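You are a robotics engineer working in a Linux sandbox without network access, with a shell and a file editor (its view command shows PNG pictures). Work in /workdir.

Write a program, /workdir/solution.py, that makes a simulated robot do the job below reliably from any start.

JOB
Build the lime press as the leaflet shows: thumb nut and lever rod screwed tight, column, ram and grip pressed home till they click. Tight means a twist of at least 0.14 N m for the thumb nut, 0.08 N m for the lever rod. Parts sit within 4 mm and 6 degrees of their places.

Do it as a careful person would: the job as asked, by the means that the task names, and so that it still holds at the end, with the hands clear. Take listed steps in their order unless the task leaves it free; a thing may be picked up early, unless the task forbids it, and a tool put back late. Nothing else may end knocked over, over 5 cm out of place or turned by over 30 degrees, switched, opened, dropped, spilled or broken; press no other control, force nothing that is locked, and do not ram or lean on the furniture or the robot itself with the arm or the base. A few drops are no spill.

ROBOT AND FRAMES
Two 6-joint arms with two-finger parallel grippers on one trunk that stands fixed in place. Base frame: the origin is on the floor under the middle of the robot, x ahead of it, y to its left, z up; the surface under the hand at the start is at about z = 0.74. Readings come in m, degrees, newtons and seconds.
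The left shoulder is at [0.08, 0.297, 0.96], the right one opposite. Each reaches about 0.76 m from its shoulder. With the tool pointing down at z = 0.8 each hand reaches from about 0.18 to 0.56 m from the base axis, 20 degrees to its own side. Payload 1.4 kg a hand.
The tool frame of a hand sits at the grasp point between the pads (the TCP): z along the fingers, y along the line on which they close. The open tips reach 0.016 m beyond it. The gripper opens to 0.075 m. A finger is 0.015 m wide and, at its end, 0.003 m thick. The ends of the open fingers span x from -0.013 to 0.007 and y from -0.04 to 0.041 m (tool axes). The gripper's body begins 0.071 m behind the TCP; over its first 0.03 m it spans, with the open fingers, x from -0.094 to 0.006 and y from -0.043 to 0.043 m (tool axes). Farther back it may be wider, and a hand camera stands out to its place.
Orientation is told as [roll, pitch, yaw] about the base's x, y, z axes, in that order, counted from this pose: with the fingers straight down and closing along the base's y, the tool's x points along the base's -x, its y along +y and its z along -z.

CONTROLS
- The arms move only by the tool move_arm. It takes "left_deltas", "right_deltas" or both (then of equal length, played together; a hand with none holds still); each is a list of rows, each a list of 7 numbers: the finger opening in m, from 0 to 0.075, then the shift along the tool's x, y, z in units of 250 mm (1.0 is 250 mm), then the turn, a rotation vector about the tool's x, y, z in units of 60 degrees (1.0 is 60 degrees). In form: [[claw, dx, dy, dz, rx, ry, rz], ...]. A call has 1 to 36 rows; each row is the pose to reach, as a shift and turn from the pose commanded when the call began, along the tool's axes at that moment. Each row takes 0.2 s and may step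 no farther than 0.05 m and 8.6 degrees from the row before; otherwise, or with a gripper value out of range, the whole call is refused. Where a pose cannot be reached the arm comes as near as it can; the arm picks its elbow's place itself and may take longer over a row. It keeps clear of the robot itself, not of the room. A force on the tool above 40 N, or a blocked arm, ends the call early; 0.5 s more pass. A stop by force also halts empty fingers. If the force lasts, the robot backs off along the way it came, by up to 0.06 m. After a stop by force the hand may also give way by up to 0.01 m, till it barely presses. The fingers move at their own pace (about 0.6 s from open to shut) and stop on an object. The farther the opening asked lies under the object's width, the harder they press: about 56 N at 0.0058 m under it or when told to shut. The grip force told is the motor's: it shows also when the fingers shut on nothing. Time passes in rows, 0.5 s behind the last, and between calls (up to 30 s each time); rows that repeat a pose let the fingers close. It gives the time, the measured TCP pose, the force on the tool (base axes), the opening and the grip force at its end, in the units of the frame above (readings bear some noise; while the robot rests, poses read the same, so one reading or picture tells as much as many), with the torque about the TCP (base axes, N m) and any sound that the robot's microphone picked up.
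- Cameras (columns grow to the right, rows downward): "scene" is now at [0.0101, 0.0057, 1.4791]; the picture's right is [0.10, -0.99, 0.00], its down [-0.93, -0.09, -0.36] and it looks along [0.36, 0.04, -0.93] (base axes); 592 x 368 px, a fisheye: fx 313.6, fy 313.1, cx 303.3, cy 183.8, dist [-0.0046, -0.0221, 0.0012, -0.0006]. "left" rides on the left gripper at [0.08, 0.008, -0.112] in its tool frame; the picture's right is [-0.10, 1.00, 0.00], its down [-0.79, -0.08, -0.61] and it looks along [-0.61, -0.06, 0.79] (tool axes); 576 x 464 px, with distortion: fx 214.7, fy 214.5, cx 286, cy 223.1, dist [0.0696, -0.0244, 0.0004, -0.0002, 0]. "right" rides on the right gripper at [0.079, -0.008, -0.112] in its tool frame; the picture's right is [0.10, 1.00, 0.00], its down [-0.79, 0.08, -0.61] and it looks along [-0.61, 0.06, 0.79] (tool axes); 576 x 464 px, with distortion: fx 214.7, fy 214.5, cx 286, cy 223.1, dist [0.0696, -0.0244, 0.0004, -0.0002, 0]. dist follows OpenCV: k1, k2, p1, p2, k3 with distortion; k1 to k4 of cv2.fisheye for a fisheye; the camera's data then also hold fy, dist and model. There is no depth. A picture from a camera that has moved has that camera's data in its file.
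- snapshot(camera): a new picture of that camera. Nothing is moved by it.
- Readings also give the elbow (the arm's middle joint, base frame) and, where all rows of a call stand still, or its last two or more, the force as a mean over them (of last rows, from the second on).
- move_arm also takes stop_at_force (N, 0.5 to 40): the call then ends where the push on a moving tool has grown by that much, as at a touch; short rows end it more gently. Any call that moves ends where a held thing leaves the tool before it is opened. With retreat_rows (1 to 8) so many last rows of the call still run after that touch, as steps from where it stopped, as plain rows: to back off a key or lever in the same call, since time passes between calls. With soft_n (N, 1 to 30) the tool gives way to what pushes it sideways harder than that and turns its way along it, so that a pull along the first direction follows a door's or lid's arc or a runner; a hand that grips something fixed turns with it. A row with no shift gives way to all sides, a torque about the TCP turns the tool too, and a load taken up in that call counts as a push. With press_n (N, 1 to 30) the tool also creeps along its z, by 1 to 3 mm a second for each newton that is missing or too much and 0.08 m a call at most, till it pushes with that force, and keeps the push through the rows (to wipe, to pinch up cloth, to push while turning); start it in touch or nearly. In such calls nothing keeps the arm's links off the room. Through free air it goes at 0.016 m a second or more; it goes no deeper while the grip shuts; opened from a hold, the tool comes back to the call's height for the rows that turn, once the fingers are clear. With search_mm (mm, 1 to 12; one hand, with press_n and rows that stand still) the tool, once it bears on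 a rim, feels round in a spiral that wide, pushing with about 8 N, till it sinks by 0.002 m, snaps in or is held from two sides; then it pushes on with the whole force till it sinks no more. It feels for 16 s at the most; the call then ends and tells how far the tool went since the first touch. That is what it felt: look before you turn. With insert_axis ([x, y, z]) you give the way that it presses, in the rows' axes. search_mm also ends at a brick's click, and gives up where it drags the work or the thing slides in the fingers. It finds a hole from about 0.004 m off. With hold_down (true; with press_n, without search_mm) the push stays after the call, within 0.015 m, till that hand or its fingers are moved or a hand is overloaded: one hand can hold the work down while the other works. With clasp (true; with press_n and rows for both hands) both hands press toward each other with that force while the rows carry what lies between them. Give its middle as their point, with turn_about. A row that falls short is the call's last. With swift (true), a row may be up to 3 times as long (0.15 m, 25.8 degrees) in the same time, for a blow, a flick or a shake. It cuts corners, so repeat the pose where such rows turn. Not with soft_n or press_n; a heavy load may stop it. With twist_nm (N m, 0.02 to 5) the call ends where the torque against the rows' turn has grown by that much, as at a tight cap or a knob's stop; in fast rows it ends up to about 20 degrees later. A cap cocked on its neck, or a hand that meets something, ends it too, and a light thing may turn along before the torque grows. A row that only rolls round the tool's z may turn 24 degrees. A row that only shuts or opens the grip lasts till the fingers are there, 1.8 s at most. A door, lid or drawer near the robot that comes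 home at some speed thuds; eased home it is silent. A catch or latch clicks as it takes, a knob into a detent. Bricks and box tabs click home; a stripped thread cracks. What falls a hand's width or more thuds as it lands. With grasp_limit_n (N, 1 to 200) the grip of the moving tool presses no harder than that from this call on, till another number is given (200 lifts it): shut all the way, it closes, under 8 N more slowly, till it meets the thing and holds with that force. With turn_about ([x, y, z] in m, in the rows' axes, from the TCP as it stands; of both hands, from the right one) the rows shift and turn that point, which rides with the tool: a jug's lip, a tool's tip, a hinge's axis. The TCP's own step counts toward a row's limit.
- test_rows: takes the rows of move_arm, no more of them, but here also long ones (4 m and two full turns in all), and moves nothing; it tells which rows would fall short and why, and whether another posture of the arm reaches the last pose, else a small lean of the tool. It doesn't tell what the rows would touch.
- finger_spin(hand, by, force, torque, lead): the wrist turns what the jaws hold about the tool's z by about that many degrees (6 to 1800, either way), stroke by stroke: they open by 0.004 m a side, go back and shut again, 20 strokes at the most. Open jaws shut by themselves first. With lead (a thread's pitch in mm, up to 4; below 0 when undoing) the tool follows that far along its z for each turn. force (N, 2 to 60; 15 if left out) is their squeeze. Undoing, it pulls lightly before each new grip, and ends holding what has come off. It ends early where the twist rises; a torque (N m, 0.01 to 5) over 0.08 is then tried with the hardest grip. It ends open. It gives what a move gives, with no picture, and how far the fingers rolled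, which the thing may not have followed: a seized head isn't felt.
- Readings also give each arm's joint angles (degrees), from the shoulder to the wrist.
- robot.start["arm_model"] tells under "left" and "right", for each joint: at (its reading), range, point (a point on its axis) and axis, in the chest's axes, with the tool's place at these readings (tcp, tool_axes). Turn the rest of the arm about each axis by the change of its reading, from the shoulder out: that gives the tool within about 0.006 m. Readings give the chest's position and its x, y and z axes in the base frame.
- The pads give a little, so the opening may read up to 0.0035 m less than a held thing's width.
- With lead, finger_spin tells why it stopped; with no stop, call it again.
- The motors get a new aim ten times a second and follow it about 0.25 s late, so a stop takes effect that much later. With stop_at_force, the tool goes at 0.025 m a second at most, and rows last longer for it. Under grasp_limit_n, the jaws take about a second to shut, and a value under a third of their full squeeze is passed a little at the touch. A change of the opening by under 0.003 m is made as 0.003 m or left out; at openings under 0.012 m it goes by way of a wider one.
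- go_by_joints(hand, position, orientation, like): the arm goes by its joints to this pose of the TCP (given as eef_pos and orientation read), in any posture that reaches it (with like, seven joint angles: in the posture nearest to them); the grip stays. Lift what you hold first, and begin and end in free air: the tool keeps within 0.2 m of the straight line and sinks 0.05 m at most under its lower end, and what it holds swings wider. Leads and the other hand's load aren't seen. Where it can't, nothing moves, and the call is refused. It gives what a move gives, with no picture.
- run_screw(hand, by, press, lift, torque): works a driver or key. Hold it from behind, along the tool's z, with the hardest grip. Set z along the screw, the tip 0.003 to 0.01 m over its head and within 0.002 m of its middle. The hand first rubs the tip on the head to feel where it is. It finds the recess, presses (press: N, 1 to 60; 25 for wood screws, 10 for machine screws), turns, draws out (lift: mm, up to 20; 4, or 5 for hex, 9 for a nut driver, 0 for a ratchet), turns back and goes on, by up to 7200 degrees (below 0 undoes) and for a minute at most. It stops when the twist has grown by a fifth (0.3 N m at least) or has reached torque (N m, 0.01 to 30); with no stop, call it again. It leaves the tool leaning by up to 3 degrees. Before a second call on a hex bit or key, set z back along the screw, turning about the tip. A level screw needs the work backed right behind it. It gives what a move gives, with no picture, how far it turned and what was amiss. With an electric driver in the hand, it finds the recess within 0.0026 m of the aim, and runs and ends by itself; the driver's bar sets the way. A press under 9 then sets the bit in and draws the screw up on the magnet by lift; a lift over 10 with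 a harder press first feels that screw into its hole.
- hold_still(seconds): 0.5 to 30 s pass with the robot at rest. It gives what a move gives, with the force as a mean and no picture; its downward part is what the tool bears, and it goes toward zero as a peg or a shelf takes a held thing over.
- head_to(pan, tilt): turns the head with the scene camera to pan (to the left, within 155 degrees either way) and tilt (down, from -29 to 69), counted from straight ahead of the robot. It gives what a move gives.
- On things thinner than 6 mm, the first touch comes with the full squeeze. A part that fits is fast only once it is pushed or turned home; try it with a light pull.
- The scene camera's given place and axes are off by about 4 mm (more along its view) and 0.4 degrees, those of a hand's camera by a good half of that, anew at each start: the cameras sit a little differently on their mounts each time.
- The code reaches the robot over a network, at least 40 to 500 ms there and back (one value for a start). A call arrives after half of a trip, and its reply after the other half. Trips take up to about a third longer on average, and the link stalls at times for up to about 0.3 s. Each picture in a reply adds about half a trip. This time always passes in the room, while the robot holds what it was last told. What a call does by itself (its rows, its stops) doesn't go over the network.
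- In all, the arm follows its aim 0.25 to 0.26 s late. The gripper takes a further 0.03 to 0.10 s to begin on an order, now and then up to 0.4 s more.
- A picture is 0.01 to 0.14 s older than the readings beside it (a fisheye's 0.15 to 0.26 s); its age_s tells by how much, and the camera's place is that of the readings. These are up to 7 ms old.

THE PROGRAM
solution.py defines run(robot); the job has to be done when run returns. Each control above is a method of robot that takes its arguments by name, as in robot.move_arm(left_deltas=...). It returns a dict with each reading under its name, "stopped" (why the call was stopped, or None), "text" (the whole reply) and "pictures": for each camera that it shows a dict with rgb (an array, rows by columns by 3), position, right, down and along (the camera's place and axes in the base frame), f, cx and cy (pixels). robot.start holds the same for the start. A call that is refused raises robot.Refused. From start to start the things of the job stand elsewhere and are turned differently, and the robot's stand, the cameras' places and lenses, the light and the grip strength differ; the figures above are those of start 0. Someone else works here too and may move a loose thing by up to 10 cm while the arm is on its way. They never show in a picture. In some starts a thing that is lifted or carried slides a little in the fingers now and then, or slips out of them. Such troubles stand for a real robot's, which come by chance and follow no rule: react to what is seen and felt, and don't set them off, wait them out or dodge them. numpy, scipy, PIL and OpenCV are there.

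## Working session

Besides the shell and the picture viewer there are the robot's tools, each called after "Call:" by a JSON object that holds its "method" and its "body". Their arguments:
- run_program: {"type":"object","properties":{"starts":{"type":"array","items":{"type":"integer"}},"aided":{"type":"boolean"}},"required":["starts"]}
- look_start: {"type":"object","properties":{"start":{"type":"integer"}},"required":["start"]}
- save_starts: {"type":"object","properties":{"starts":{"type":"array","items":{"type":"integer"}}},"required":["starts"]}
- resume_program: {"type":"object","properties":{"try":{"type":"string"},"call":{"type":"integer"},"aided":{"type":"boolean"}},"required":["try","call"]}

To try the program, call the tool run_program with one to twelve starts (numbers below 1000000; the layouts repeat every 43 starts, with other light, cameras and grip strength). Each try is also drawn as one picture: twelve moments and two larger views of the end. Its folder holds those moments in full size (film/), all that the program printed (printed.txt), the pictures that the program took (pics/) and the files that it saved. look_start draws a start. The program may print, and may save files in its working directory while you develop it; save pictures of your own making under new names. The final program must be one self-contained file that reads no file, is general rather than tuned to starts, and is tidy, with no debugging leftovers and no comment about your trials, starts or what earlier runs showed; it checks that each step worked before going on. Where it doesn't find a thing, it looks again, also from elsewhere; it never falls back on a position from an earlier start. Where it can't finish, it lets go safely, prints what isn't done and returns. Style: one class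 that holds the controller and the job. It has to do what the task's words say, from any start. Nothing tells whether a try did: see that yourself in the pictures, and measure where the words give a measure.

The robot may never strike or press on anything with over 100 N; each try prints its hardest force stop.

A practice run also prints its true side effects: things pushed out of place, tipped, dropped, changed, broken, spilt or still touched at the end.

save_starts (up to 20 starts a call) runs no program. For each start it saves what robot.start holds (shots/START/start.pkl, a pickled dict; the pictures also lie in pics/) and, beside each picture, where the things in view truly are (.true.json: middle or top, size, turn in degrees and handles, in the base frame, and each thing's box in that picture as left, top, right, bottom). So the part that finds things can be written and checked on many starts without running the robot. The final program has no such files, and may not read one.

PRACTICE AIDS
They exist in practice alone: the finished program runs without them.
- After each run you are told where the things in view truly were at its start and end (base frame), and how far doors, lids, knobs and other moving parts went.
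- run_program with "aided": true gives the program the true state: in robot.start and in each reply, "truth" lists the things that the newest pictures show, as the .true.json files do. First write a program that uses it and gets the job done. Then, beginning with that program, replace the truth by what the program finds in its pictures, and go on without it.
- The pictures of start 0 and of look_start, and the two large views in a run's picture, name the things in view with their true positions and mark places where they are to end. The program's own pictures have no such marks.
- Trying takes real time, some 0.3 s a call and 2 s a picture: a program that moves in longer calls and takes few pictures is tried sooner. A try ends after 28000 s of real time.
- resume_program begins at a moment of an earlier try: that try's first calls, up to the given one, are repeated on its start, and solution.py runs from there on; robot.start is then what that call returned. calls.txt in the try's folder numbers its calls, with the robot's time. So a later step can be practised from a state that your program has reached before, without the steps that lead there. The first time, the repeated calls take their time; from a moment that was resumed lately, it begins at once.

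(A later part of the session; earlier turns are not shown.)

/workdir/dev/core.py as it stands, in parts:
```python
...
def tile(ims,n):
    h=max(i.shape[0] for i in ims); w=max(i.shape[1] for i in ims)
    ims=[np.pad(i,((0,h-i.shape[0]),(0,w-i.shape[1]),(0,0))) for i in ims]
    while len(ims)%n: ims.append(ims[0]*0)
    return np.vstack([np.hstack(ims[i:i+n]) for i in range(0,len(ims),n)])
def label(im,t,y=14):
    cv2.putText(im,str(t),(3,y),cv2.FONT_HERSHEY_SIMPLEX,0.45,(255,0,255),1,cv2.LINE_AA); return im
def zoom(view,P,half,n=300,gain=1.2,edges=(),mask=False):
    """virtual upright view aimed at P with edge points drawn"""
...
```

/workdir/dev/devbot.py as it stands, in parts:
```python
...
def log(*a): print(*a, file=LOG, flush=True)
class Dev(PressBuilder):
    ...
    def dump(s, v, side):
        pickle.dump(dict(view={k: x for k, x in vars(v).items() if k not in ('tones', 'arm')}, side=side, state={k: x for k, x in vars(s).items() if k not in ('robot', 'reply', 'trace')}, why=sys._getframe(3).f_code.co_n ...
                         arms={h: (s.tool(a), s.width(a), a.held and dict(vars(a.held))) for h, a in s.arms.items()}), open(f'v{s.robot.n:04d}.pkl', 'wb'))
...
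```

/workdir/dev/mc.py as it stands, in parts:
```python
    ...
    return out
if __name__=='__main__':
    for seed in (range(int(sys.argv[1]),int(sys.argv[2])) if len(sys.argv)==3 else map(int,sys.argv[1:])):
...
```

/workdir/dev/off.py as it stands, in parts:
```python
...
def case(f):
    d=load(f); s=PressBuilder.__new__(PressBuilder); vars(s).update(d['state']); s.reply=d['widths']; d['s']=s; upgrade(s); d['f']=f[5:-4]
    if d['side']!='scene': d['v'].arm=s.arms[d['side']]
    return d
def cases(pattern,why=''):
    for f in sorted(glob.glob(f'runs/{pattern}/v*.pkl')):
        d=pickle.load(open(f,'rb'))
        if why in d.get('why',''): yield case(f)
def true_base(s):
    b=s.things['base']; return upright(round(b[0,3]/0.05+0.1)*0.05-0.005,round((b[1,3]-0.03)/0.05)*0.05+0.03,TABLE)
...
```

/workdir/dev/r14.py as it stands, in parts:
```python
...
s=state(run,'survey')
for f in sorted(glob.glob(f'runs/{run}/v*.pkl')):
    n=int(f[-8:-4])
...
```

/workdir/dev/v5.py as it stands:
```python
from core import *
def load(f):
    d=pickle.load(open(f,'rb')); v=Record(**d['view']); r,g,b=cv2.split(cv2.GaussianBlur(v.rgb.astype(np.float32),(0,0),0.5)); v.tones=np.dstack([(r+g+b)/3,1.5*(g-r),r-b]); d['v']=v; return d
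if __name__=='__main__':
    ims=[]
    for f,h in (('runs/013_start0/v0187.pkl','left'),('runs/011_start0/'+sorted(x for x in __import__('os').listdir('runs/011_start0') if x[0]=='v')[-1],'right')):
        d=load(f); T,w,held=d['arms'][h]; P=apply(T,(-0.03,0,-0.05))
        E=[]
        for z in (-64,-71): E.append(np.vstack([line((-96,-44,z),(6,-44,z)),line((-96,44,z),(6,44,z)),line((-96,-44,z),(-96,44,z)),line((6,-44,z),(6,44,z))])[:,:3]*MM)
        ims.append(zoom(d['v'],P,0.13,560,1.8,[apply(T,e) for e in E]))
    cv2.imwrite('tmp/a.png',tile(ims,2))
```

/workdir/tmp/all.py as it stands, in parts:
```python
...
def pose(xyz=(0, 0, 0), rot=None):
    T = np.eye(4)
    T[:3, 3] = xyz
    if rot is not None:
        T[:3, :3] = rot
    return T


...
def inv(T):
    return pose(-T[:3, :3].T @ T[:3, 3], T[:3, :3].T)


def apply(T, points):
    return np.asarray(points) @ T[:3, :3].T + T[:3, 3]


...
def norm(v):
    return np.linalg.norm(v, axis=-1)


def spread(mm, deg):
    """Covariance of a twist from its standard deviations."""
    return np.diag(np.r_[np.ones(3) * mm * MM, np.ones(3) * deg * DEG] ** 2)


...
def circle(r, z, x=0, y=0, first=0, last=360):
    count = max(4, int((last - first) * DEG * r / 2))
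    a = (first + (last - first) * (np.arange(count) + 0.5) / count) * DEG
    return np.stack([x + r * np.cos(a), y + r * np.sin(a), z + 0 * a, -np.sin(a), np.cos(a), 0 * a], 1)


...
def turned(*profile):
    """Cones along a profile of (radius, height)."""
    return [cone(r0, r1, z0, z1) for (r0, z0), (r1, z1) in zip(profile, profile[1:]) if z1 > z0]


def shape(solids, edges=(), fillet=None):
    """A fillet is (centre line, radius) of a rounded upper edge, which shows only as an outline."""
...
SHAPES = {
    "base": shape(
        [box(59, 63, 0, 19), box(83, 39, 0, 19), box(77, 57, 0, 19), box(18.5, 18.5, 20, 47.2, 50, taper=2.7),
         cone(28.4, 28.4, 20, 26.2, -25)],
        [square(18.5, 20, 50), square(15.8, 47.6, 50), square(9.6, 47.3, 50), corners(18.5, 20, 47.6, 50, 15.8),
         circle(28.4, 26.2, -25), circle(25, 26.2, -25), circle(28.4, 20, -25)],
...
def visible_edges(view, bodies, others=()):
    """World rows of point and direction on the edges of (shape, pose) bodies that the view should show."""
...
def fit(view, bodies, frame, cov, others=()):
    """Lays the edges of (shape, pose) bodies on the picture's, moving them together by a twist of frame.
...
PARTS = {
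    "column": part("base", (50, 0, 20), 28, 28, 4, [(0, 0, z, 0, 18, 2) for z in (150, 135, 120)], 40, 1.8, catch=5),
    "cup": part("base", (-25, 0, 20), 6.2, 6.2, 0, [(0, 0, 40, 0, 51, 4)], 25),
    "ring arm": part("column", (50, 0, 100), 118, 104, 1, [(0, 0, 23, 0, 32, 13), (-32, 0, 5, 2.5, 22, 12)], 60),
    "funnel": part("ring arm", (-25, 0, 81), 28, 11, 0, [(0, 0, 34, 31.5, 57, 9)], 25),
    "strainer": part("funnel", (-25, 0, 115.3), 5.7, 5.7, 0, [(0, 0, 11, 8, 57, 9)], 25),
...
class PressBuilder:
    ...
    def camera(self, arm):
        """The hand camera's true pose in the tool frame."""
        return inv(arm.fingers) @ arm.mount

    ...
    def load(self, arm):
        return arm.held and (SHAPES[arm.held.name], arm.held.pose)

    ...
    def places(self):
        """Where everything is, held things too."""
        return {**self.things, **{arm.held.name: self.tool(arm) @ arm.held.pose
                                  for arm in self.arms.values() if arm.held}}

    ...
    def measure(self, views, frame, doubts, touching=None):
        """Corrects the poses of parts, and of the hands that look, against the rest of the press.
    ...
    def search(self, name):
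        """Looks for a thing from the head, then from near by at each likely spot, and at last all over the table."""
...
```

View /workdir/tmp/a.png

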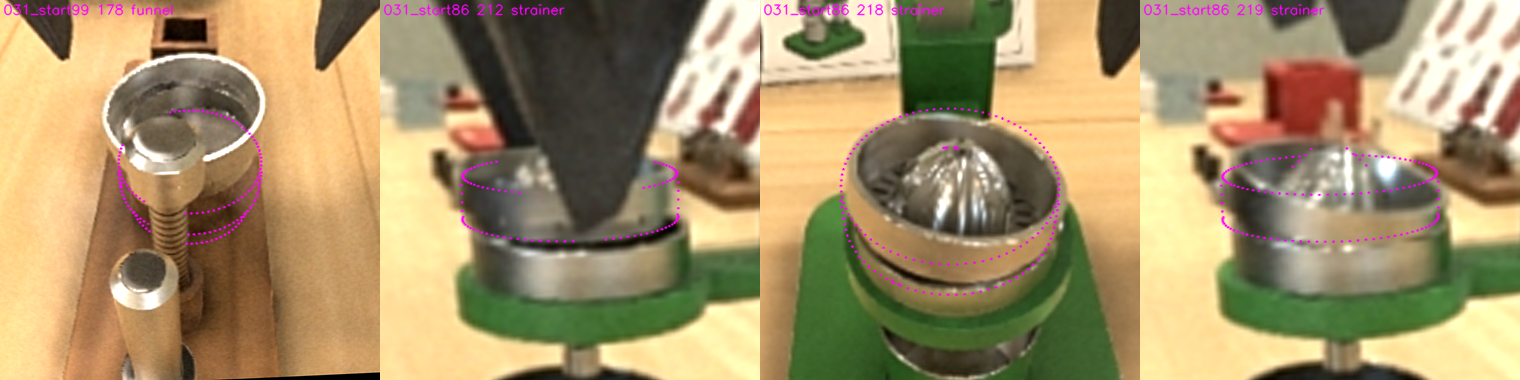

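```bash
cd /workdir; cat src/c_vision.py
```

```text
# ------------------------------------------------------------------ pictures

def project(view, points):
    """Pixels of points given in the camera's frame."""
    depth = np.maximum(points[..., 2], 1e-3)
    x, y, d = points[..., 0] / depth, points[..., 1] / depth, view.dist
    r2 = x * x + y * y + 1e-18
    if view.fisheye:
        t = np.arctan(np.sqrt(r2))
        scale = t * np.polyval([*d[::-1], 1], t * t) / np.sqrt(r2)
        u, v = x * scale, y * scale
    else:
        r2 = np.minimum(r2, 3.2)
        scale = 1 + r2 * (d[0] + r2 * (d[1] + r2 * d[4]))
        u = x * scale + 2 * d[2] * x * y + d[3] * (r2 + 2 * x * x)
        v = y * scale + d[2] * (r2 + 2 * y * y) + 2 * d[3] * x * y
    return np.stack([u, v], -1) * view.focal + view.centre


def make_view(picture):
    rgb = np.ascontiguousarray(picture["rgb"][..., :3])
    red, green, blue = cv2.split(cv2.GaussianBlur(rgb.astype(np.float32), (0, 0), 0.5))
    axes = Rotation.from_matrix(np.array([picture["right"], picture["down"], picture["along"]]).T)
    return Record(rgb=rgb, tones=np.dstack([(red + green + blue) / 3, 1.5 * (green - red), red - blue]),
                  focal=np.array([picture["f"], picture["fy"]]), centre=np.array([picture["cx"], picture["cy"]]),
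                  dist=picture["dist"], fisheye=picture["model"] == "fisheye",
                  pose=pose(picture["position"], axes.as_matrix()),
                  free=cv2.copyMakeBorder(np.ones((rgb.shape[0] - 8, rgb.shape[1] - 8), np.uint8), 4, 4, 4, 4, 0))


def block_out(view, points, grow=2):
    """Marks what a convex body, given by its corners in the world, covers in the picture."""
    points = apply(inv(view.pose), points)
    steps = np.linspace(0, 1, 4)[:, None, None, None]
    points = (points[:, None] * steps + points[None] * (1 - steps)).reshape(-1, 3)
    points = points[points[:, 2] > 0.3 * norm(points)]
    if len(points) > 2:
        hull = cv2.convexHull(project(view, points).round().astype(np.int32))
        cv2.fillConvexPoly(view.free, hull, 0)
        cv2.polylines(view.free, [hull], True, 0, 2 * grow)


def block_out_hand(view, tool, opening):
    for finger in finger_slices(opening):
        for k in range(len(finger) - 1):
            block_out(view, apply(tool, finger[k:k + 2].reshape(-1, 3)))
    for ends in HAND_BOXES:
        block_out(view, apply(tool, list(itertools.product(*ends.T))))


def is_free(view, points):
    """Whether points in the camera's frame show in the picture, with no hand before them."""
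    u, v = project(view, points).round().astype(int).T
    rows, columns = view.free.shape
    return (points[:, 2] > 0.02) & (view.free[np.clip(v, 0, rows - 1), np.clip(u, 0, columns - 1)] > 0)


def visible_edges(view, bodies, others=()):
    """World rows of point and direction on the edges of (shape, pose) bodies that the view should show."""
    eye, found = view.pose[:3, 3], []
    for form, T in bodies:
        edges = contours(form, apply(inv(T), eye))
        edges = np.hstack([apply(T, edges[:, :3]), edges[:, 3:] @ T[:3, :3].T])
        edges = edges[is_free(view, apply(inv(view.pose), edges[:, :3]))]
        for other, place in (*bodies, *others):
            if other is not form:
                back = inv(place)
                edges = edges[~hidden(other.solids, apply(back, edges[:, :3]), apply(back, eye))]
        found.append(edges)
    return np.vstack(found)


def edge_profiles(view, edges, frame, reach):
    """For each edge point: the contrast at offsets across it, and its pixels of travel per twist of frame."""
    to_camera = inv(view.pose)
    points = apply(to_camera, edges[:, :3])
    pixels = project(view, points)
    slope = np.stack([project(view, points + 1e-5 * axis) - pixels for axis in to_camera[:3, :3].T], -1) / 1e-5
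    along = (slope @ edges[:, 3:, None])[..., 0]
    along /= norm(along)[:, None] + 1e-9
    across = along[:, ::-1] * [1, -1]
    pull = (across[:, None] @ slope)[:, 0]
    travel = np.hstack([pull @ frame[:3, :3], np.cross(edges[:, :3] - frame[:3, 3], pull) @ frame[:3, :3]])
    offsets = np.arange(-2 * reach - 1, 2 * reach + 2) / 2
    tones = 0
    for step in (-1, 0, 1):
        at = (pixels[:, None] + across[:, None] * offsets[:, None] + along[:, None] * step).astype(np.float32)
        tones = tones + cv2.remap(view.tones, at, None, cv2.INTER_CUBIC, borderMode=cv2.BORDER_REPLICATE) / 3
    light = uniform_filter1d(tones[..., 0], 9, axis=1)[:, 1:-1] + 20
    return offsets[1:-1], norm(tones[:, 2:] - tones[:, :-2]) / light, travel


def search_twist(offsets, contrast, travel, cov):
    """The twist that lays most edge points on contrast, found by narrowing down random trials."""
    random = np.random.default_rng(0)
    strength, rows = contrast / (contrast + 0.05), np.arange(len(travel))
    mean, root, rarity = np.zeros(6), np.linalg.cholesky(cov), np.linalg.inv(cov)
    for blur in offsets[-1] * np.array([0.3, 0.2, 0.14, 0.1, 0.07, 0.05, 0.03]) + 0.4:
        smooth = gaussian_filter1d(maximum_filter1d(strength, int(blur) + 1, axis=1), blur, axis=1)
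        trials = mean + random.standard_normal((1500, 6)) @ root.T
        at = np.clip((2 * (trials @ travel.T - offsets[0]) + 0.5).astype(int), 0, len(offsets) - 1)
        score = smooth[rows, at].mean(1) - 0.002 * (trials @ rarity * trials).sum(1)
        best = trials[np.argsort(-score)[:70]]
        mean, root = best.mean(0), np.linalg.cholesky(1.5 * np.cov(best.T) + 1e-6 * cov)
    return mean


def fit(view, bodies, frame, cov, others=()):
    """Lays the edges of (shape, pose) bodies on the picture's, moving them together by a twist of frame.

    cov is what is believed of that twist beforehand. The result holds the twist, the information that
    the picture gives about it, the share of the edges that was found (in all, and of those that lie
    across the vertical), and how many were looked for.
    """
    step, rarity = np.zeros(6), np.linalg.inv(cov)
    result = Record(step=step, info=np.zeros((6, 6)), share=0.0, across=0.0, count=0)
    reach, searches = 24, 0
    for window in (0, 0, 3, 2, 2):
        moved = frame @ twist(step)
        edges = visible_edges(view, [(form, moved @ inv(frame) @ T) for form, T in bodies], others)
        if len(edges) < 12:
            return result
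        edges = edges[::1 + len(edges) // 500]
        offsets, contrast, travel = edge_profiles(view, edges, moved, window or reach)
        if not window:
            left = cov * (0.1 if searches else 1)
            doubt = np.sqrt(np.percentile((travel @ left * travel).sum(1), 90))
            if doubt > 0.8:
                keep = np.abs(offsets) <= 3 * doubt + 2
                step = step + search_twist(offsets[keep], contrast[:, keep], travel, left)
            reach, searches = int(min(24, doubt + 4)), searches + 1
            continue
        before, here, after = contrast[:, :-2], contrast[:, 1:-1], contrast[:, 2:]
        peaks = here * (here >= before) * (here > after) * np.exp(-(offsets[1:-1] / window) ** 2)
        k, rows = peaks.argmax(1), np.arange(len(edges))
        a, b, c = before[rows, k], here[rows, k], after[rows, k]
        gap = offsets[1:-1][k] + 0.5 * np.clip(0.5 * (a - c) / (a - 2 * b + c - 1e-9), -0.5, 0.5)
        trust = (peaks[rows, k] > 0) * (b > 0.015) * b / (b + 0.04)
        change = np.zeros(6)
        for _ in range(6):
            weight = trust / (1 + ((gap - travel @ change) / (0.25 * window)) ** 2)
            scaled = travel.T * weight / 0.4 ** 2 / max(3, len(edges) / 40)
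            info = scaled @ travel
            change = np.linalg.solve(info + rarity, scaled @ gap - rarity @ step)
        step = step + change
    across = np.average(weight, weights=np.abs(travel[:, :3] @ frame[2, :3]))
    return Record(step=step, info=info, share=weight.mean(), across=across, count=len(edges))


def range_doubt(view, form, T, frame):
    """One picture judges distance by size, so a small error of a shape puts it far off along the ray."""
    ray = frame[:3, :3].T @ (apply(T, form.middle) - view.pose[:3, 3]) * 0.9 * MM / np.sort(form.size)[1]
    return block_diag(np.outer(ray, ray), np.zeros((3, 3))) + spread(0.15, 0.02)


# ------------------------------------------------------------------ the table from above

CELL = 0.002
AREA = np.array([(0.1, -0.62), (0.95, 0.72)])


def from_above(view, height):
    """The picture laid on a level plane over the table (rows along x, columns along y), and what of it shows."""
    x, y = np.meshgrid(*(np.arange(a, b, CELL) for a, b in AREA.T), indexing="ij")
    at = project(view, apply(inv(view.pose), np.dstack([x, y, np.full_like(x, TABLE + height)]))).astype(np.float32)
    return (cv2.remap(view.rgb, at, None, cv2.INTER_LINEAR).astype(np.float32),
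            cv2.remap(view.free, at, None, cv2.INTER_NEAREST) > 0)


def is_green(rgb):
    return rgb[..., 1] > 1.17 * np.maximum(rgb[..., 0], rgb[..., 2]) + 2


def blobs(mask):
    """The table positions of the cells of each connected patch."""
    count, labels = cv2.connectedComponents(mask.astype(np.uint8))
    return [np.argwhere(labels == k) * CELL + AREA[0] for k in range(1, count)]


def find_base(view):
    """The base is the one large green plate; gives its pose, or None."""
    rgb, shown = from_above(view, 0.018)
    green = cv2.morphologyEx((is_green(rgb) & shown).astype(np.uint8), cv2.MORPH_CLOSE, np.ones((7, 7)))
    best = Record(share=0.3, pose=None)
    for cells in blobs(cv2.morphologyEx(green, cv2.MORPH_OPEN, np.ones((25, 25)))):
        if not 0.015 < len(cells) * CELL ** 2 < 0.028:
            continue
        long_side = np.linalg.eigh(np.cov(cells.T))[1][:, 1]
        for sense in (1, -1):
            T = upright(*cells.mean(0), TABLE, np.arctan2(sense * long_side[1], sense * long_side[0]))
            seen = fit(view, [(SHAPES["base"], T)], T, spread(np.array([5, 5, 0.01]), np.array([0.01, 0.01, 4])))
            if seen.share > best.share:
                best = Record(share=seen.share, pose=level(T @ twist(seen.step)))
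    return best.pose


# ------------------------------------------------------------------ finding loose things

BENCH = np.array([(-0.245, -0.4), (0.53, 0.48)])
LEAN = 28 * DEG


def pixels_of(view, points):
    return project(view, apply(inv(view.pose), points))


def bench_grid(base, step):
    """Points on the part of the table that belongs to this job."""
    x, y = np.meshgrid(*(np.linspace(a, b, int((b - a) / step)) for a, b in BENCH.T))
    return apply(base, np.dstack([x, y, 0 * x]))


def materials(view, base):
    """Masks of what each pixel shows, judged by its tone against the table's wood."""
    tone = np.log(cv2.GaussianBlur(view.rgb.astype(np.float32), (0, 0), 0.6) + 4)
    points = bench_grid(base, 0.01).reshape(-1, 3)
    u, v = pixels_of(view, points[is_free(view, apply(inv(view.pose), points))]).round().astype(int).T
    red, green, blue = np.moveaxis(tone - np.median(tone[v, u], 0), -1, 0)
    light, painted = (red + green + blue) / 3, 2 * green - red - blue > 0.25
    apart = cv2.dilate(painted.astype(np.uint8), np.ones((3, 3))) == 0
    return {"green": painted, "brown": (green - red < -0.08) & (light < -0.2), "black": (light < -0.7) & apart,
            "steel": ((blue - red > 0.14) | (light < -0.7)) & apart}


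def silhouette(view, form, T, depth=np.inf):
    """What a shape covers in the picture, each of its solids down to this depth under its top."""
    mask = np.zeros_like(view.free)
    for points in (apply(T, hull) for hull in form.hulls):
        points[:, 2] = np.maximum(points[:, 2], points[:, 2].max() - depth)
        points = apply(inv(view.pose), points)
        if points[:, 2].min() > 0.02:
            cv2.fillConvexPoly(mask, cv2.convexHull((8 * project(view, points)).astype(np.int32)), 1, 8, 3)
    return mask


def find_leaflet(view, base):
    """The pose of the leaflet, from the border between its paper and the table; None if there is none."""
    masks = materials(view, base)
    paper = cv2.blur((masks["steel"] | masks["green"]).astype(np.float32), (3, 3))
    inside = [(0, y, 0.008) for y in np.linspace(-0.2, 0.2, 15)]
    inside += [(0, y, z) for y in (-0.204, 0.204) for z in np.linspace(0.02, 0.12, 5)]
    outside = np.array(inside) + ([(0, 0, -0.016)] * 15 + [(0, -0.014, 0)] * 5 + [(0, 0.014, 0)] * 5)
    places = np.array([(x, y, 0) for x in np.arange(0.1, 0.32, 0.004) for y in np.arange(-0.15, 0.3, 0.005)])
    best = Record(score=0.5, pose=None)
    for yaw in np.arange(-20, 21, 2) * DEG:
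        T = base @ upright(0, 0, 0, yaw) @ pose(rot=rotation((0, LEAN, 0)))
        at = pixels_of(view, apply(T, np.vstack([inside, outside])) + places[:, None]).astype(np.float32)
        scores = cv2.remap(paper, at, None, cv2.INTER_LINEAR) @ np.repeat([1, -1], len(inside)) / len(inside)
        if scores.max() > best.score:
            best = Record(score=scores.max(), pose=shifted(T, places[scores.argmax()]))
    return best.pose


def plane_point(view, pixel, height):
    """Where the ray through a pixel meets a level plane."""
    xy = (np.asarray(pixel) - view.centre) / view.focal
    for _ in range(12):
        xy += (pixel - project(view, np.r_[xy, 1])) / view.focal
    ray = view.pose[:3, :3] @ np.r_[xy, 1]
    return view.pose[:3, 3] + ray * (height - view.pose[2, 3]) / ray[2]


def open_table(view, base, bodies):
    """The pixels that show the bare table or something unknown on it."""
    grid, mask = bench_grid(base, 0.02), np.zeros_like(view.free)
    border = np.vstack([grid[0], grid[:, -1], grid[-1, ::-1], grid[::-1, 0]])
    cv2.fillPoly(mask, [pixels_of(view, border).round().astype(np.int32)], 1)
    for form, T in bodies:
        mask[cv2.dilate(silhouette(view, form, T), np.ones((5, 5))) > 0] = 0
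    return mask & view.free


def patches(mask, least=14):
    """The larger connected patches of a mask, with small gaps and all holes filled."""
    mask = binary_fill_holes(cv2.morphologyEx(mask.astype(np.uint8), cv2.MORPH_CLOSE, np.ones((3, 3))))
    count, labels, stats, _ = cv2.connectedComponentsWithStats(
        cv2.morphologyEx(mask.astype(np.uint8), cv2.MORPH_OPEN, np.ones((2, 2))))
    return [labels == k for k in range(1, count) if stats[k, cv2.CC_STAT_AREA] >= least]


def overlay(view, patch, shown, form, rest, depth):
    """Slides a shape in a resting pose over a patch; gives the best overlap and the pose at it."""
    middle = np.argwhere(patch).mean(0)[::-1]
    height = max(apply(rest, form.middle)[2], apply(rest, form.skin)[:, 2].max() - depth)
    mask = silhouette(view, form, shifted(rest, plane_point(view, middle, height) * (1, 1, 0)), depth)
    u, v, w, h = cv2.boundingRect(mask)
    reach = max(w, h) // 2
    windows = (np.pad(image, reach)[v:v + h + 2 * reach, u:u + w + 2 * reach] for image in (patch, shown))
    common, seen = (cv2.matchTemplate(window.astype(np.float32), mask[v:v + h, u:u + w].astype(np.float32),
                                      cv2.TM_CCORR) for window in windows)
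    scores = common / (patch.sum() + np.maximum(0.85 * np.maximum(seen, 0.3 * mask.sum()) - common, 0))
    best = np.argwhere(scores > scores.max() - 0.01).mean(0)[::-1] - reach
    return scores.max(), shifted(rest, plane_point(view, middle + best, height) * (1, 1, 0))
```

```bash
cd /workdir; export OMP_NUM_THREADS=1 OPENBLAS_NUM_THREADS=1; cat > dev/r16.py <<'E'
import re,glob,sys,numpy as np
np.set_printoptions(precision=1,suppress=True,linewidth=200)
name=sys.argv[1]
for f in sorted(glob.glob(f'runs/{sys.argv[2]}/log.txt')):
    cur=None; E=[]; S=[]; W=[]; n=0
    for l in open(f):
        if l.startswith('---'): cur=l[4:].startswith(name)
        if not cur: continue
        m=re.search(r'load \d+ .*est \[(.*?)\] true \[(.*?)\].*worth ([\d.]+)',l)
        if m: E.append(np.array(m[1].split(),float)[:3]-np.array(m[2].split(),float)); W.append(float(m[3]))
        n+=' probe ' in l
        m=re.search(r'seated \D+ (True|False) \[(.*?)\] true (\[.*?\]) yaw \S+ tilt (\d+) (.*)',l)
        if m: S.append('%s %s t%s %s'%(m[1][0],m[3],m[4],' '.join(x for x in m[5].split()[-4:] if x[0]!='P')))
    if E: print(f[5:-8].replace('start',''),'err',np.mean(E,0),'w %.2f'%np.mean(W),'probes',n,'|',' ; '.join(S))
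E
python3 dev/r16.py strainer "0[23][0189]*"; python3 dev/r16.py cup "031*"
```

```text
028_10 err [ 0.7 -0.7 -0.7] w 0.50 probes 1 | T [-2.0 1.0 -0.8] t1 st53/115 st42/143
028_11 err [-0.8 -0.2 -0.2] w 0.44 probes 1 | T [-1.0 1.0 -0.8] t1 st42/143 st40/121
028_4 err [ 0.8 -0.9 -1.5] w 0.45 probes 1 | T [-2.0 0.0 -0.8] t1 st51/151 st44/141
028_45 err [ 0.2 -0.8 -0. ] w 0.47 probes 1 | T [-1.0 1.0 -0.8] t1 st38/162 st37/158
028_48 err [-0.2 -0.6 -0.6] w 0.53 probes 1 | T [-1.0 0.0 -0.8] t1 st43/151 st48/108
028_51 err [-0.1  0.1 -0.9] w 0.44 probes 1 | T [-2.0 0.0 -0.8] t1 st42/162 st51/109
028_55 err [ 0.7 -0.2 -0.4] w 0.50 probes 1 | T [-2.0 0.0 -0.8] t1 st48/158 st42/141
028_59 err [ 1.4 -1.1 -0.9] w 0.50 probes 1 | T [-2.0 0.0 -0.8] t1 st59/111 st47/106
028_6 err [-0.5 -0.1 -1.1] w 0.45 probes 1 | T [-1.0 1.0 -0.8] t1 st42/164 st41/110
028_60 err [ 0.9 -1.3 -0.8] w 0.44 probes 11 | T [-1.0 0.0 -0.8] t1 st44/135 st31/154
029_10 err [ 0.9 -0.8 -1.2] w 0.47 probes 1 | T [-1.0 -1.0 -0.8] t1 st58/122 st59/101
029_15 err [ 0.7 -0.6 -0.9] w 0.54 probes 1 | T [-1.0 1.0 -0.8] t1 st53/102 st44/171
029_19 err [ 0.2  0.1 -4.5] w 0.51 probes 1 | T [-1.0 0.0 -0.8] t1 st50/149 st32/143
029_48 err [ 0.7 -1.3 -6.7] w 0.47 probes 1 | T [0.0 1.0 -0.8] t1 st35/69 st0/0
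029_51 err [ 0.2 -0.2  0.1] w 0.49 probes 1 | T [-2.0 0.0 -0.8] t1 st38/152 st34/144
029_56 err [ 0.9 -0.6 -0.5] w 0.44 probes 1 | T [0.0 1.0 -0.8] t1 st42/159 st39/142
029_59 err [-0.  -0.7  1.4] w 0.67 probes 2 | T [-1.0 1.0 -0.8] t1 st60/107 st44/136
029_6 err [-0.2 -0.3 -0.1] w 0.51 probes 1 | T [-1.0 1.0 -0.8] t1 st46/151 st40/142
029_60 err [ 1.9 -0.  -2.7] w 0.44 probes 2 | T [-1.0 0.0 -0.8] t1 st37/145 st37/143
029_7 err [ 0.3  0.2 -0.8] w 0.42 probes 1 | T [-2.0 -1.0 -0.8] t1 st46/159 st35/141
030_18 err [ 1.1  0.  -0.4] w 0.52 probes 1 | T [-1.0 0.0 -0.8] t1 st42/160 st42/108
030_19 err [ 0.2 -0.3 -0.2] w 0.49 probes 1 | T [-1.0 -1.0 -0.8] t1 st51/145 st46/155
030_44 err [-0.6 -0.6 -0.6] w 0.47 probes 1 | T [-2.0 0.0 -0.8] t1 st40/161 st44/142
030_45 err [ 0.4 -0.2 -0.6] w 0.48 probes 1 | T [-1.0 -2.0 -0.8] t1 st49/145 st46/102
030_46 err [ 0.6  0.1 -0.3] w 0.49 probes 1 | T [-1.0 1.0 -0.8] t1 st42/165 st38/110
030_47 err [ 0.6 -0.7 -1.2] w 0.45 probes 1 | T [-2.0 0.0 -0.8] t1 st46/157 st44/141
030_51 err [ 0.3 -0.4 -0.8] w 0.47 probes 1 | T [-2.0 0.0 -0.8] t1 st43/165 st41/140
030_52 err [ 0.  -0.7 -0.7] w 0.46 probes 1 | T [0.0 2.0 -0.8] t1 st48/159 st32/167
030_54 err [ 1.2 -0.5 -0.5] w 0.51 probes 1 | T [-2.0 0.0 -0.8] t1 st45/162 st44/143
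030_57 err [ 0.3 -0.3 -0.1] w 0.51 probes 1 | T [0.0 0.0 -0.8] t1 st50/145 st42/147
030_60 err [-0.6 -0.7 -0.4] w 0.39 probes 1 | T [-2.0 1.0 -0.8] t1 st41/154 st41/96
030_7 err [ 0.5 -0.6 -1. ] w 0.45 probes 1 | T [-1.0 -1.0 -0.8] t1 st47/150 st40/171
031_101 err [-0.5 -0.1 -0.2] w 0.48 probes 1 | T [1.0 1.0 -0.8] t1 st44/165 st34/143
031_102 err [ 0.7 -0.7 -1.4] w 0.46 probes 1 | T [0.0 1.0 -0.8] t1 st45/151 st41/111
031_44 err [-0.2  0.1 -0.6] w 0.50 probes 1 | T [0.0 -1.0 -0.8] t1 st47/145 st40/143
031_54 err [ 1.  -1.  -0.8] w 0.47 probes 1 | T [-2.0 0.0 -0.8] t1 st45/156 st45/170
031_7 err [-0.  -0.8 -1. ] w 0.45 probes 1 | T [-1.0 -1.0 -0.8] t1 st43/157 st35/157
031_86 err [ 2.3 -1.1 -2.7] w 0.43 probes 1 | T [-1.0 1.0 2.2] t13 st46/135 st33/106
031_91 err [-0.1 -0.8 -0.2] w 0.53 probes 2 | T [0.0 1.0 -0.8] t1 st58/115 st50/103
031_92 err [-0.5 -0.4  0.3] w 0.42 probes 1 | T [-1.0 1.0 -0.8] t1 st41/160 st29/108
031_93 err [ 1.   0.4 -0.7] w 0.50 probes 1 | T [-1.0 0.0 -0.8] t1 st46/156 st39/106
031_96 err [ 0.1 -0.5 -0.4] w 0.51 probes 1 | T [-1.0 1.0 -0.8] t1 st49/155 st47/123
031_98 err [-0.5 -0.7 -0.3] w 0.43 probes 1 | T [-1.0 0.0 -0.8] t1 st46/145 st28/101
031_101 err [-0.5 -0.1  0.6] w 0.59 probes 1 | T [0.0 -1.0 0.0] t0 cu60/128 cu55/128
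031_102 err [-0.1  0.1  2. ] w 0.78 probes 1 | T [0.0 1.0 0.0] t0 cu67/80 cu66/80
031_44 err [0.3 0.2 0.2] w 0.73 probes 1 | T [-1.0 0.0 0.0] t0 cu66/128 cu66/128
031_54 err [ 0.7 -0.4 -0.2] w 0.64 probes 1 | T [-1.0 1.0 0.0] t0 cu67/128 cu66/155
031_7 err [-0.  -0.1  0.1] w 0.62 probes 1 | T [-1.0 0.0 0.0] t0 cu62/126 cu58/155
031_86 err [ 0.1 -0.1  0.3] w 0.59 probes 1 | T [-1.0 0.0 0.0] t0 cu67/128 cu50/128
031_91 err [-1.2  0.1  0.6] w 0.60 probes 1 | T [0.0 0.0 0.0] t0 cu66/128 cu53/156
031_92 err [0.7 0.1 1.6] w 0.72 probes 1 | T [-1.0 0.0 0.0] t0 cu60/80 cu59/80
031_93 err [ 0.4 -0.3 -0.2] w 0.56 probes 1 | T [-1.0 0.0 0.0] t0 cu67/128 cu54/152
031_96 err [-0.5 -0.4  2.4] w 0.79 probes 1 | T [0.0 1.0 0.0] t0 cu65/128 cu53/149
031_98 err [1.4 0.9 4.6] w 0.71 probes 15 | T [-1.0 0.0 0.0] t0 cu50/128 cu50/128
031_99 err [-0.1 -0.6 -0.1] w 0.63 probes 1 | T [-1.0 1.0 0.0] t0 cu64/128 cu61/128
```

```bash
cd /workdir; export OMP_NUM_THREADS=1 OPENBLAS_NUM_THREADS=1; sed -n 8,40p dev/core.py; cat > dev/v8.py <<'E'
from off import *
name=sys.argv[1]; ims=[]
for run in sys.argv[3:]:
    got=[]
    for f in sorted(glob.glob(f'runs/{run}/v*.pkl')):
        d=pickle.load(open(f,'rb'))
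        st=d['state']; held=[a.held for a in st['arms'].values() if a.held]
        if len(st['built'])==list(PARTS).index(name) and (sys.argv[2]=='held' and held and 'pictures' in d['why'] or sys.argv[2]=='seat' and not held and 'pictures' in d['why']): got.append(f)
    for f in got[2:4] if sys.argv[2]=='held' else got[:2]:
        d=case(f); s=d['s']; T=s.places()[name]; v=d['v']
        ims.append(label(zoom(v,apply(T,SHAPES[name].middle),0.042,380,1.4,[]),d['f']))
cv2.imwrite('tmp/a.png',tile(ims,4))
E
python3 dev/v8.py strainer held 031_start86 031_start98 031_start92 030_start60; cp tmp/a.png tmp/b.png; python3 dev/v8.py strainer seat 031_start101 031_start98 031_start92 030_start60
```

```text
    while len(ims)%n: ims.append(ims[0]*0)
    return np.vstack([np.hstack(ims[i:i+n]) for i in range(0,len(ims),n)])
def label(im,t,y=14):
    cv2.putText(im,str(t),(3,y),cv2.FONT_HERSHEY_SIMPLEX,0.45,(255,0,255),1,cv2.LINE_AA); return im
def zoom(view,P,half,n=300,gain=1.2,edges=(),mask=False):
    """virtual upright view aimed at P with edge points drawn"""
    c=view.pose[:3,3]; z=np.array(P)-c; D=norm(z); z=z/D
    x=np.cross(z,UP) if abs(z[2])<0.97 else view.pose[:3,0]*(1 if view.fisheye else -1); x=x-z*(x@z); x/=norm(x); y=np.cross(z,x)
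    a,b=np.meshgrid(*[((np.arange(n)+.5)/n*2-1)*half]*2)
    m=project(view,apply(inv(view.pose),P+a[...,None]*x+b[...,None]*y)).astype(np.float32)
    im=np.clip(cv2.remap(np.ascontiguousarray(view.rgb[...,::-1]),m,None,cv2.INTER_CUBIC)*gain,0,255).astype(np.uint8)
    if mask:
        f=cv2.remap(view.free,m,None,cv2.INTER_NEAREST); im[cv2.Canny(f*255,50,100)>0]=(255,255,0)
    for E,col in zip(edges,((255,0,255),(0,255,255),(0,0,255),(255,128,0))):
        v=E[:,:3]-c; u=np.stack([v@x,v@y],1)/(v@z)[:,None]*D/half*n/2+n/2-0.5
        for p in u: cv2.circle(im,tuple(np.round(p*8).astype(int)),5,col,-1,cv2.LINE_AA,3)
    return im
def read_pose(r,h): return pose(r[h+'_eef_pos'],Rotation.from_euler('xyz',r[h+'_orientation'],degrees=True).as_matrix()@np.diag([-1.,1,-1]))
import json
def truth_file(s,cam='scene'):
    T=json.load(open(f'/workdir/shots/{s}/pics/000_{cam}.true.json')); return [v for v in T.values() if isinstance(v,list)][0]
```

View /workdir/tmp/b.png

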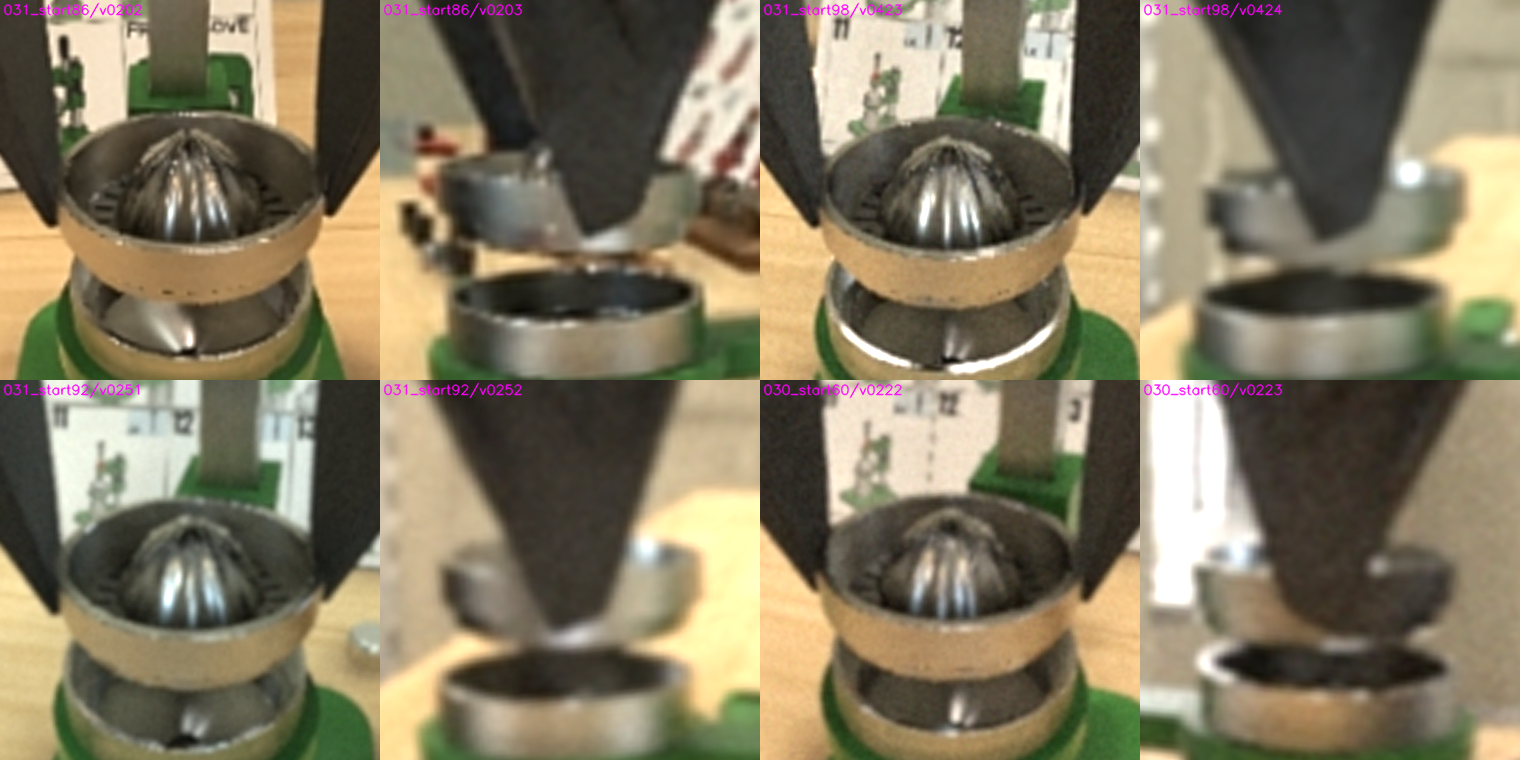

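```bash
cd /workdir; export OMP_NUM_THREADS=1 OPENBLAS_NUM_THREADS=1; cat > dev/v9.py <<'E'
"""views of a part with the camera corrected on the base and the part at its true place"""
from off import *
def true_place(d,name):
    s=d['s']; t=d['truth'].get(name)
    if t is None or t['tilt']>2: return None
    return s.things['base']@inv(true_base(s))@pose(np.array(t['centre'])-SHAPES[name].middle)
def corrected(d):
    s=d['s']; v=d['v']; seen=s.measure([v],s.things['base'],{})
    if 'base' not in seen.found or seen.fits['base'][0].count<150: return False
    v.pose=seen.places[v.arm.side]@s.camera(v.arm); return True
def collect(name,pattern):
    out=[]
    for f in sorted(glob.glob(f'runs/{pattern}/v*.pkl')):
        d=pickle.load(open(f,'rb')); st=d['state']
        if len(st['built'])==list(PARTS).index(name) and 'pictures' in d['why']: out.append(f)
    return out
if __name__=='__main__':
    ims=[]
    for x in sys.argv[2:]:
        run,n=x.split(':'); d=case(f'runs/{run}/v{int(n):04d}.pkl'); name=sys.argv[1]; corrected(d); T=true_place(d,name); v=d['v']
        E=visible_edges(v,[(SHAPES[name],T)]); E2=visible_edges(v,[(SHAPES['funnel'],true_place(d,'funnel'))])
        ims.append(label(zoom(v,apply(T,SHAPES[name].middle),0.036,500,1.4,[E,E2]),d['f']))
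    cv2.imwrite('tmp/a.png',tile(ims,3))
E
python3 dev/v9.py strainer 031_start86:202 031_start86:203 031_start86:200 031_start98:424 031_start92:252 030_start60:223; grep -h -A12 '"strainer cone"' shots/0/pics/000_scene.true.json | tr -d ' \n' | cut -c1-400
```

```text
{"time_s":0.0,"things":[{"name":"juicecup","centre":[0.267,0.058,0.767],"size":[0.054,0.054,0.054],"yaw":-174.0,"tilt":0,"foot_top_z":[0.74,0.794],"box":[282,175,306,203]},{"name":"ringarm","centre":[0.465,0.171,0.757],"size":[0.066,0.124,0.034],"yaw":47.0,"tilt":0,"foot_top_z":[0.74,0.774],"box":[240,106,283,140]},{"name":"funnel","centre":[0.46,-0.33,0.784],"size":[0.058,0.058,0.04],"yaw":-94.0,
```

View /workdir/tmp/a.png

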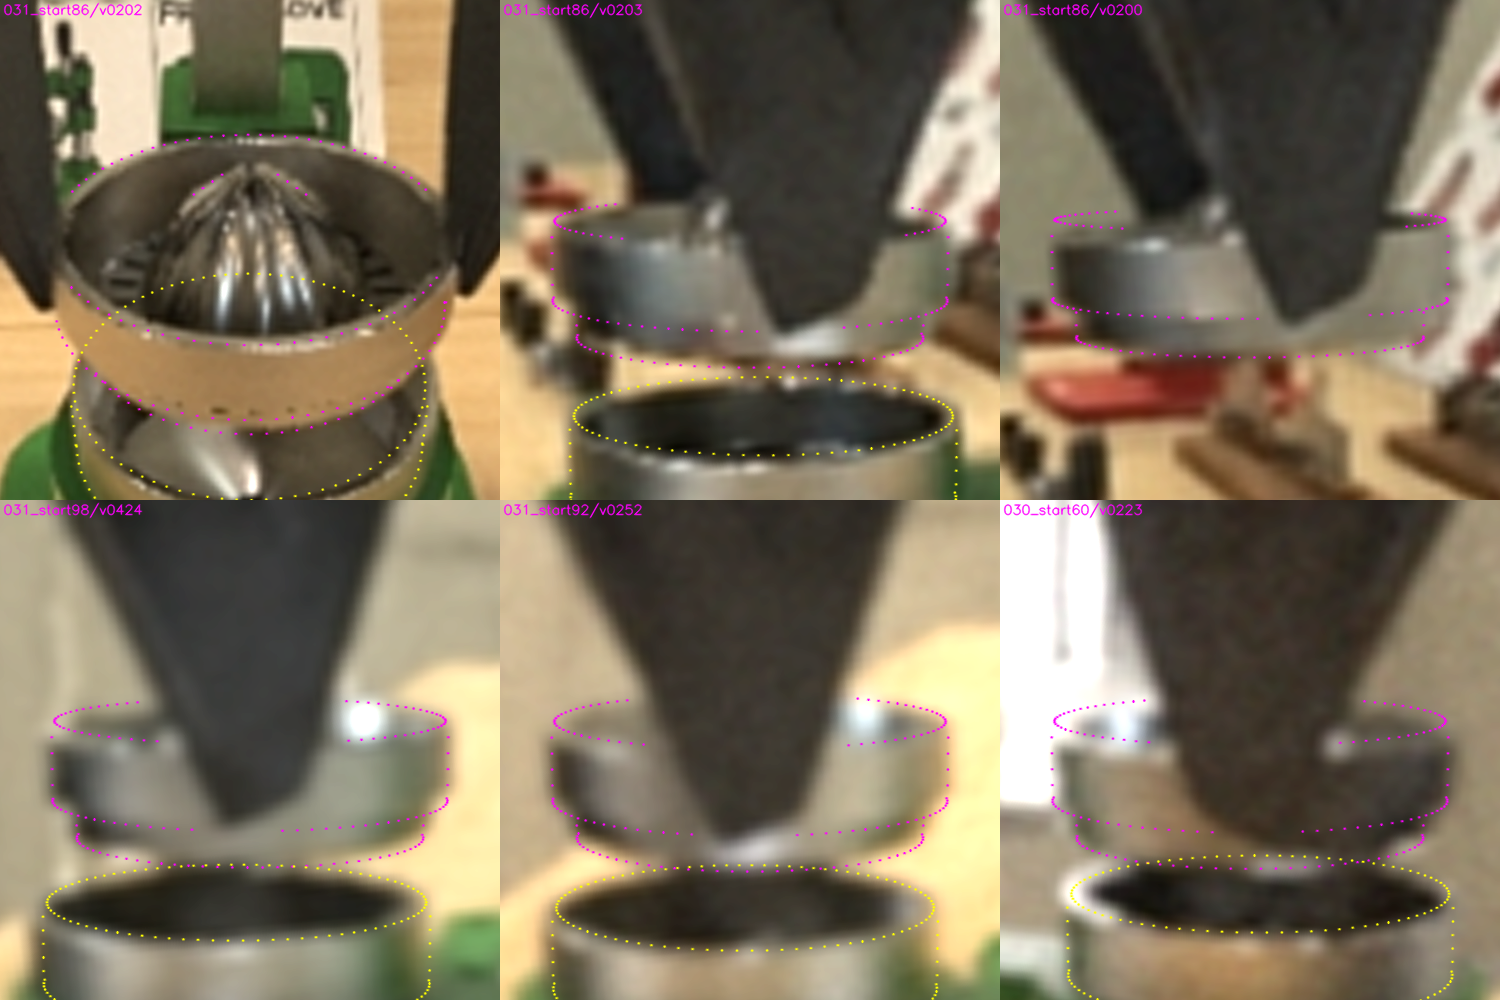

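```bash
cd /workdir; export OMP_NUM_THREADS=1 OPENBLAS_NUM_THREADS=1; cat > dev/v10.py <<'E'
"""mean contrast of circles (r,z) of a round part at its true place"""
from v9 import *
name=sys.argv[1]; data=[]
for f in collect(name,'0[23][0189]*'):
    d=case(f); T=true_place(d,name)
    if T is None or not corrected(d): continue
    s=d['s']; others=[(SHAPES[k],P) for k,P in s.things.items() if k!=name]
    v=d['v']; own=bool(v.arm.held); held=any(a.held for a in s.arms.values()); v.arm=None; v.rgb=v.rgb[:0]
    data.append((f,v,T,others,'own' if own else 'watch' if held else 'seat'))
print(len(data),collections.Counter(x[-1] for x in data))
pickle.dump([(f,vars(v),T,[(vars(a),b) for a,b in o],k) for f,v,T,o,k in data],open(f'tmp/views_{name}.pkl','wb'))
E
python3 dev/v10.py strainer; cat > dev/v11.py <<'E'
from v9 import *
name=sys.argv[1]
data=[(f,Record(**v),T,[(Record(**a),b) for a,b in o],k) for f,v,T,o,k in pickle.load(open(f'tmp/views_{name}.pkl','rb'))]
def make(p):
    return shape(turned((p['r0'],p['z0']),(p['r1'],p['z1']),(p['r2'],p['z2']),(p['r3'],p['z2']),(p['r4'],25)),[circle(p['rt'],p['z2']),circle(p['r0'],p['z0'])])
def score(form,show=False):
    R=collections.defaultdict(list)
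    for f,v,T,o,k in data[::1 if show else 2]:
        o=[b for b in o if norm(b[1][:2,3]-T[:2,3])<0.09]
        r=fit(v,[(form,T)],T@pose((0,0,.01)),spread(0.8,np.array([1,1,.01])),o)
        if r.count>25: R[k].append(np.r_[r.share,r.step[:3]*1e3])
    if show:
        for k in R: print(k,len(R[k]),np.mean(R[k],0),np.std(R[k],0))
    return np.mean([np.mean(x,0)[0] for x in R.values()])
if __name__=='__main__':
    t=time.time(); score(SHAPES[name],True); print(time.time()-t)
    p=dict(r0=25.5,z0=1,r1=28.2,z1=4,r2=28.4,z2=16,r3=12,r4=3,rt=28); best=score(make(p)); print(best)
    for step in (1,0.5):
        for k in p:
            for sg in (1,-1):
                moved=False
                while (sc:=score(make(q:={**p,k:p[k]+sg*step})))>best+0.0005: best,p,moved=sc,q,True
                if moved: break
        print(step,best,p,flush=True)
    score(make(p),True)
E
timeout 570 python3 dev/v11.py strainer
```

```text
Traceback (most recent call last):
  File "/workdir/dev/v10.py", line 4, in <module>
    for f in collect(name,'0[23][0189]*'):
             ~~~~~~~^^^^^^^^^^^^^^^^^^^^^
  File "/workdir/dev/v9.py", line 14, in collect
    d=pickle.load(open(f,'rb')); st=d['state']
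                                    ~^^^^^^^^^
KeyError: 'state'
Traceback (most recent call last):
  File "/workdir/dev/v11.py", line 3, in <module>
    data=[(f,Record(**v),T,[(Record(**a),b) for a,b in o],k) for f,v,T,o,k in pickle.load(open(f'tmp/views_{name}.pkl','rb'))]
                                                                                          ~~~~^^^^^^^^^^^^^^^^^^^^^^^^^^^^^^
FileNotFoundError: [Errno 2] No such file or directory: 'tmp/views_strainer.pkl'
```

```bash
cd /workdir; export OMP_NUM_THREADS=1 OPENBLAS_NUM_THREADS=1; df -h . | tail -1; sed -i "s/; st=d\['state'\]/; st=d.get('state')/; s/if len(st\['built'\])==/if st and len(st['built'])==/" dev/v9.py; python3 dev/v10.py strainer; timeout 500 python3 dev/v11.py strainer
```

```text
/dev/vda        252G   15G   67G  19% /
397 Counter({'own': 155, 'watch': 153, 'seat': 89})
own 155 [ 0.49 -0.35 -0.2   0.17] [0.07 0.48 0.47 0.56]
watch 153 [ 0.44  0.39 -0.04 -0.53] [0.06 0.5  0.28 0.6 ]
seat 89 [ 0.46  0.23 -0.07 -0.24] [0.05 0.7  0.5  0.94]
7.3606438636779785
0.5063882366611288
1 0.5615654624805244 {'r0': 23.5, 'z0': 1, 'r1': 29.2, 'z1': 4, 'r2': 28.4, 'z2': 17, 'r3': 11, 'r4': 3, 'rt': 26}
0.5 0.5664170913633629 {'r0': 23.5, 'z0': 1, 'r1': 28.7, 'z1': 3.5, 'r2': 28.4, 'z2': 17, 'r3': 11, 'r4': 3, 'rt': 26}
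own 155 [ 0.57 -0.61 -0.06  0.07] [0.05 0.29 0.55 0.53]
watch 153 [ 0.55  0.28 -0.25 -0.82] [0.08 0.47 0.21 0.43]
seat 89 [ 0.58 -0.31 -0.15 -0.14] [0.08 0.75 0.41 0.63]
```

```bash
cd /workdir; export OMP_NUM_THREADS=1 OPENBLAS_NUM_THREADS=1; cat > dev/v12.py <<'E'
from v11 import *
def make(p):
    return shape(turned((p['r0'],p['z0']),(p['r1'],p['z1']),(p['r2'],p['z2']),(p['r3'],p['z2']),(p['r4'],p['z4'])),[circle(p['rt'],p['z2']),circle(p['r0'],p['z0'])]+([circle(p['r1'],p['z1'])] if sys.argv[2]=='b' else []))
p={'r0': 23.5, 'z0': 1, 'r1': 28.5, 'z1': 3.5, 'r2': 28.4, 'z2': 17, 'r3': 11, 'r4': 3, 'rt': 26,'z4':25}
best=score(make(p)); print(best)
for step in (0.7,0.35):
    for k in [*p,('r0','z0'),('r1','z1')]:
        for sg in (1,-1):
            moved=False
            while (sc:=score(make(q:={**p,**{j:p[j]+sg*step for j in ([k] if isinstance(k,str) else k)}})))>best+0.0005: best,p,moved=sc,q,True
            if moved: break
    print(step,best,{k:round(v,1) for k,v in p.items()},flush=True)
score(make(p),True)
E
(timeout 560 python3 dev/v12.py strainer b > tmp/b.txt &); timeout 560 python3 dev/v12.py strainer a; sleep 20; cat tmp/b.txt; grep -o '"name": "strainer cone"[^}]*' <(tr -d '\n' < shots/0/pics/000_scene.true.json) | tr -s ' '
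```

```text
0.566614349525542
0.7 0.5672892436162691 {'r0': 23.5, 'z0': 1, 'r1': 28.5, 'z1': 3.5, 'r2': 28.4, 'z2': 17, 'r3': 11, 'r4': 3, 'rt': 26, 'z4': 25.7}
0.35 0.5686130579876516 {'r0': 23.5, 'z0': 1, 'r1': 28.9, 'z1': 3.5, 'r2': 28.4, 'z2': 17, 'r3': 11, 'r4': 3, 'rt': 26, 'z4': 25.7}
own 155 [ 0.58 -0.59 -0.07  0.03] [0.05 0.31 0.5  0.5 ]
watch 153 [ 0.54  0.28 -0.24 -0.82] [0.08 0.47 0.21 0.43]
seat 89 [ 0.59 -0.3  -0.14 -0.18] [0.08 0.74 0.4  0.61]
0.4735023054071234
0.7 0.5327802233418699 {'r0': 21.4, 'z0': 1, 'r1': 25.7, 'z1': 1.4, 'r2': 30.5, 'z2': 16.3, 'r3': 11, 'r4': 3, 'rt': 26, 'z4': 25}
"name": "strainer cone", "centre": [0.299, 0.305, 0.752], "size": [0.058, 0.058, 0.025], "yaw": 76.0, "tilt": 0, "foot_top_z": [0.74, 0.765], "box": [192, 161, 214, 182]
```

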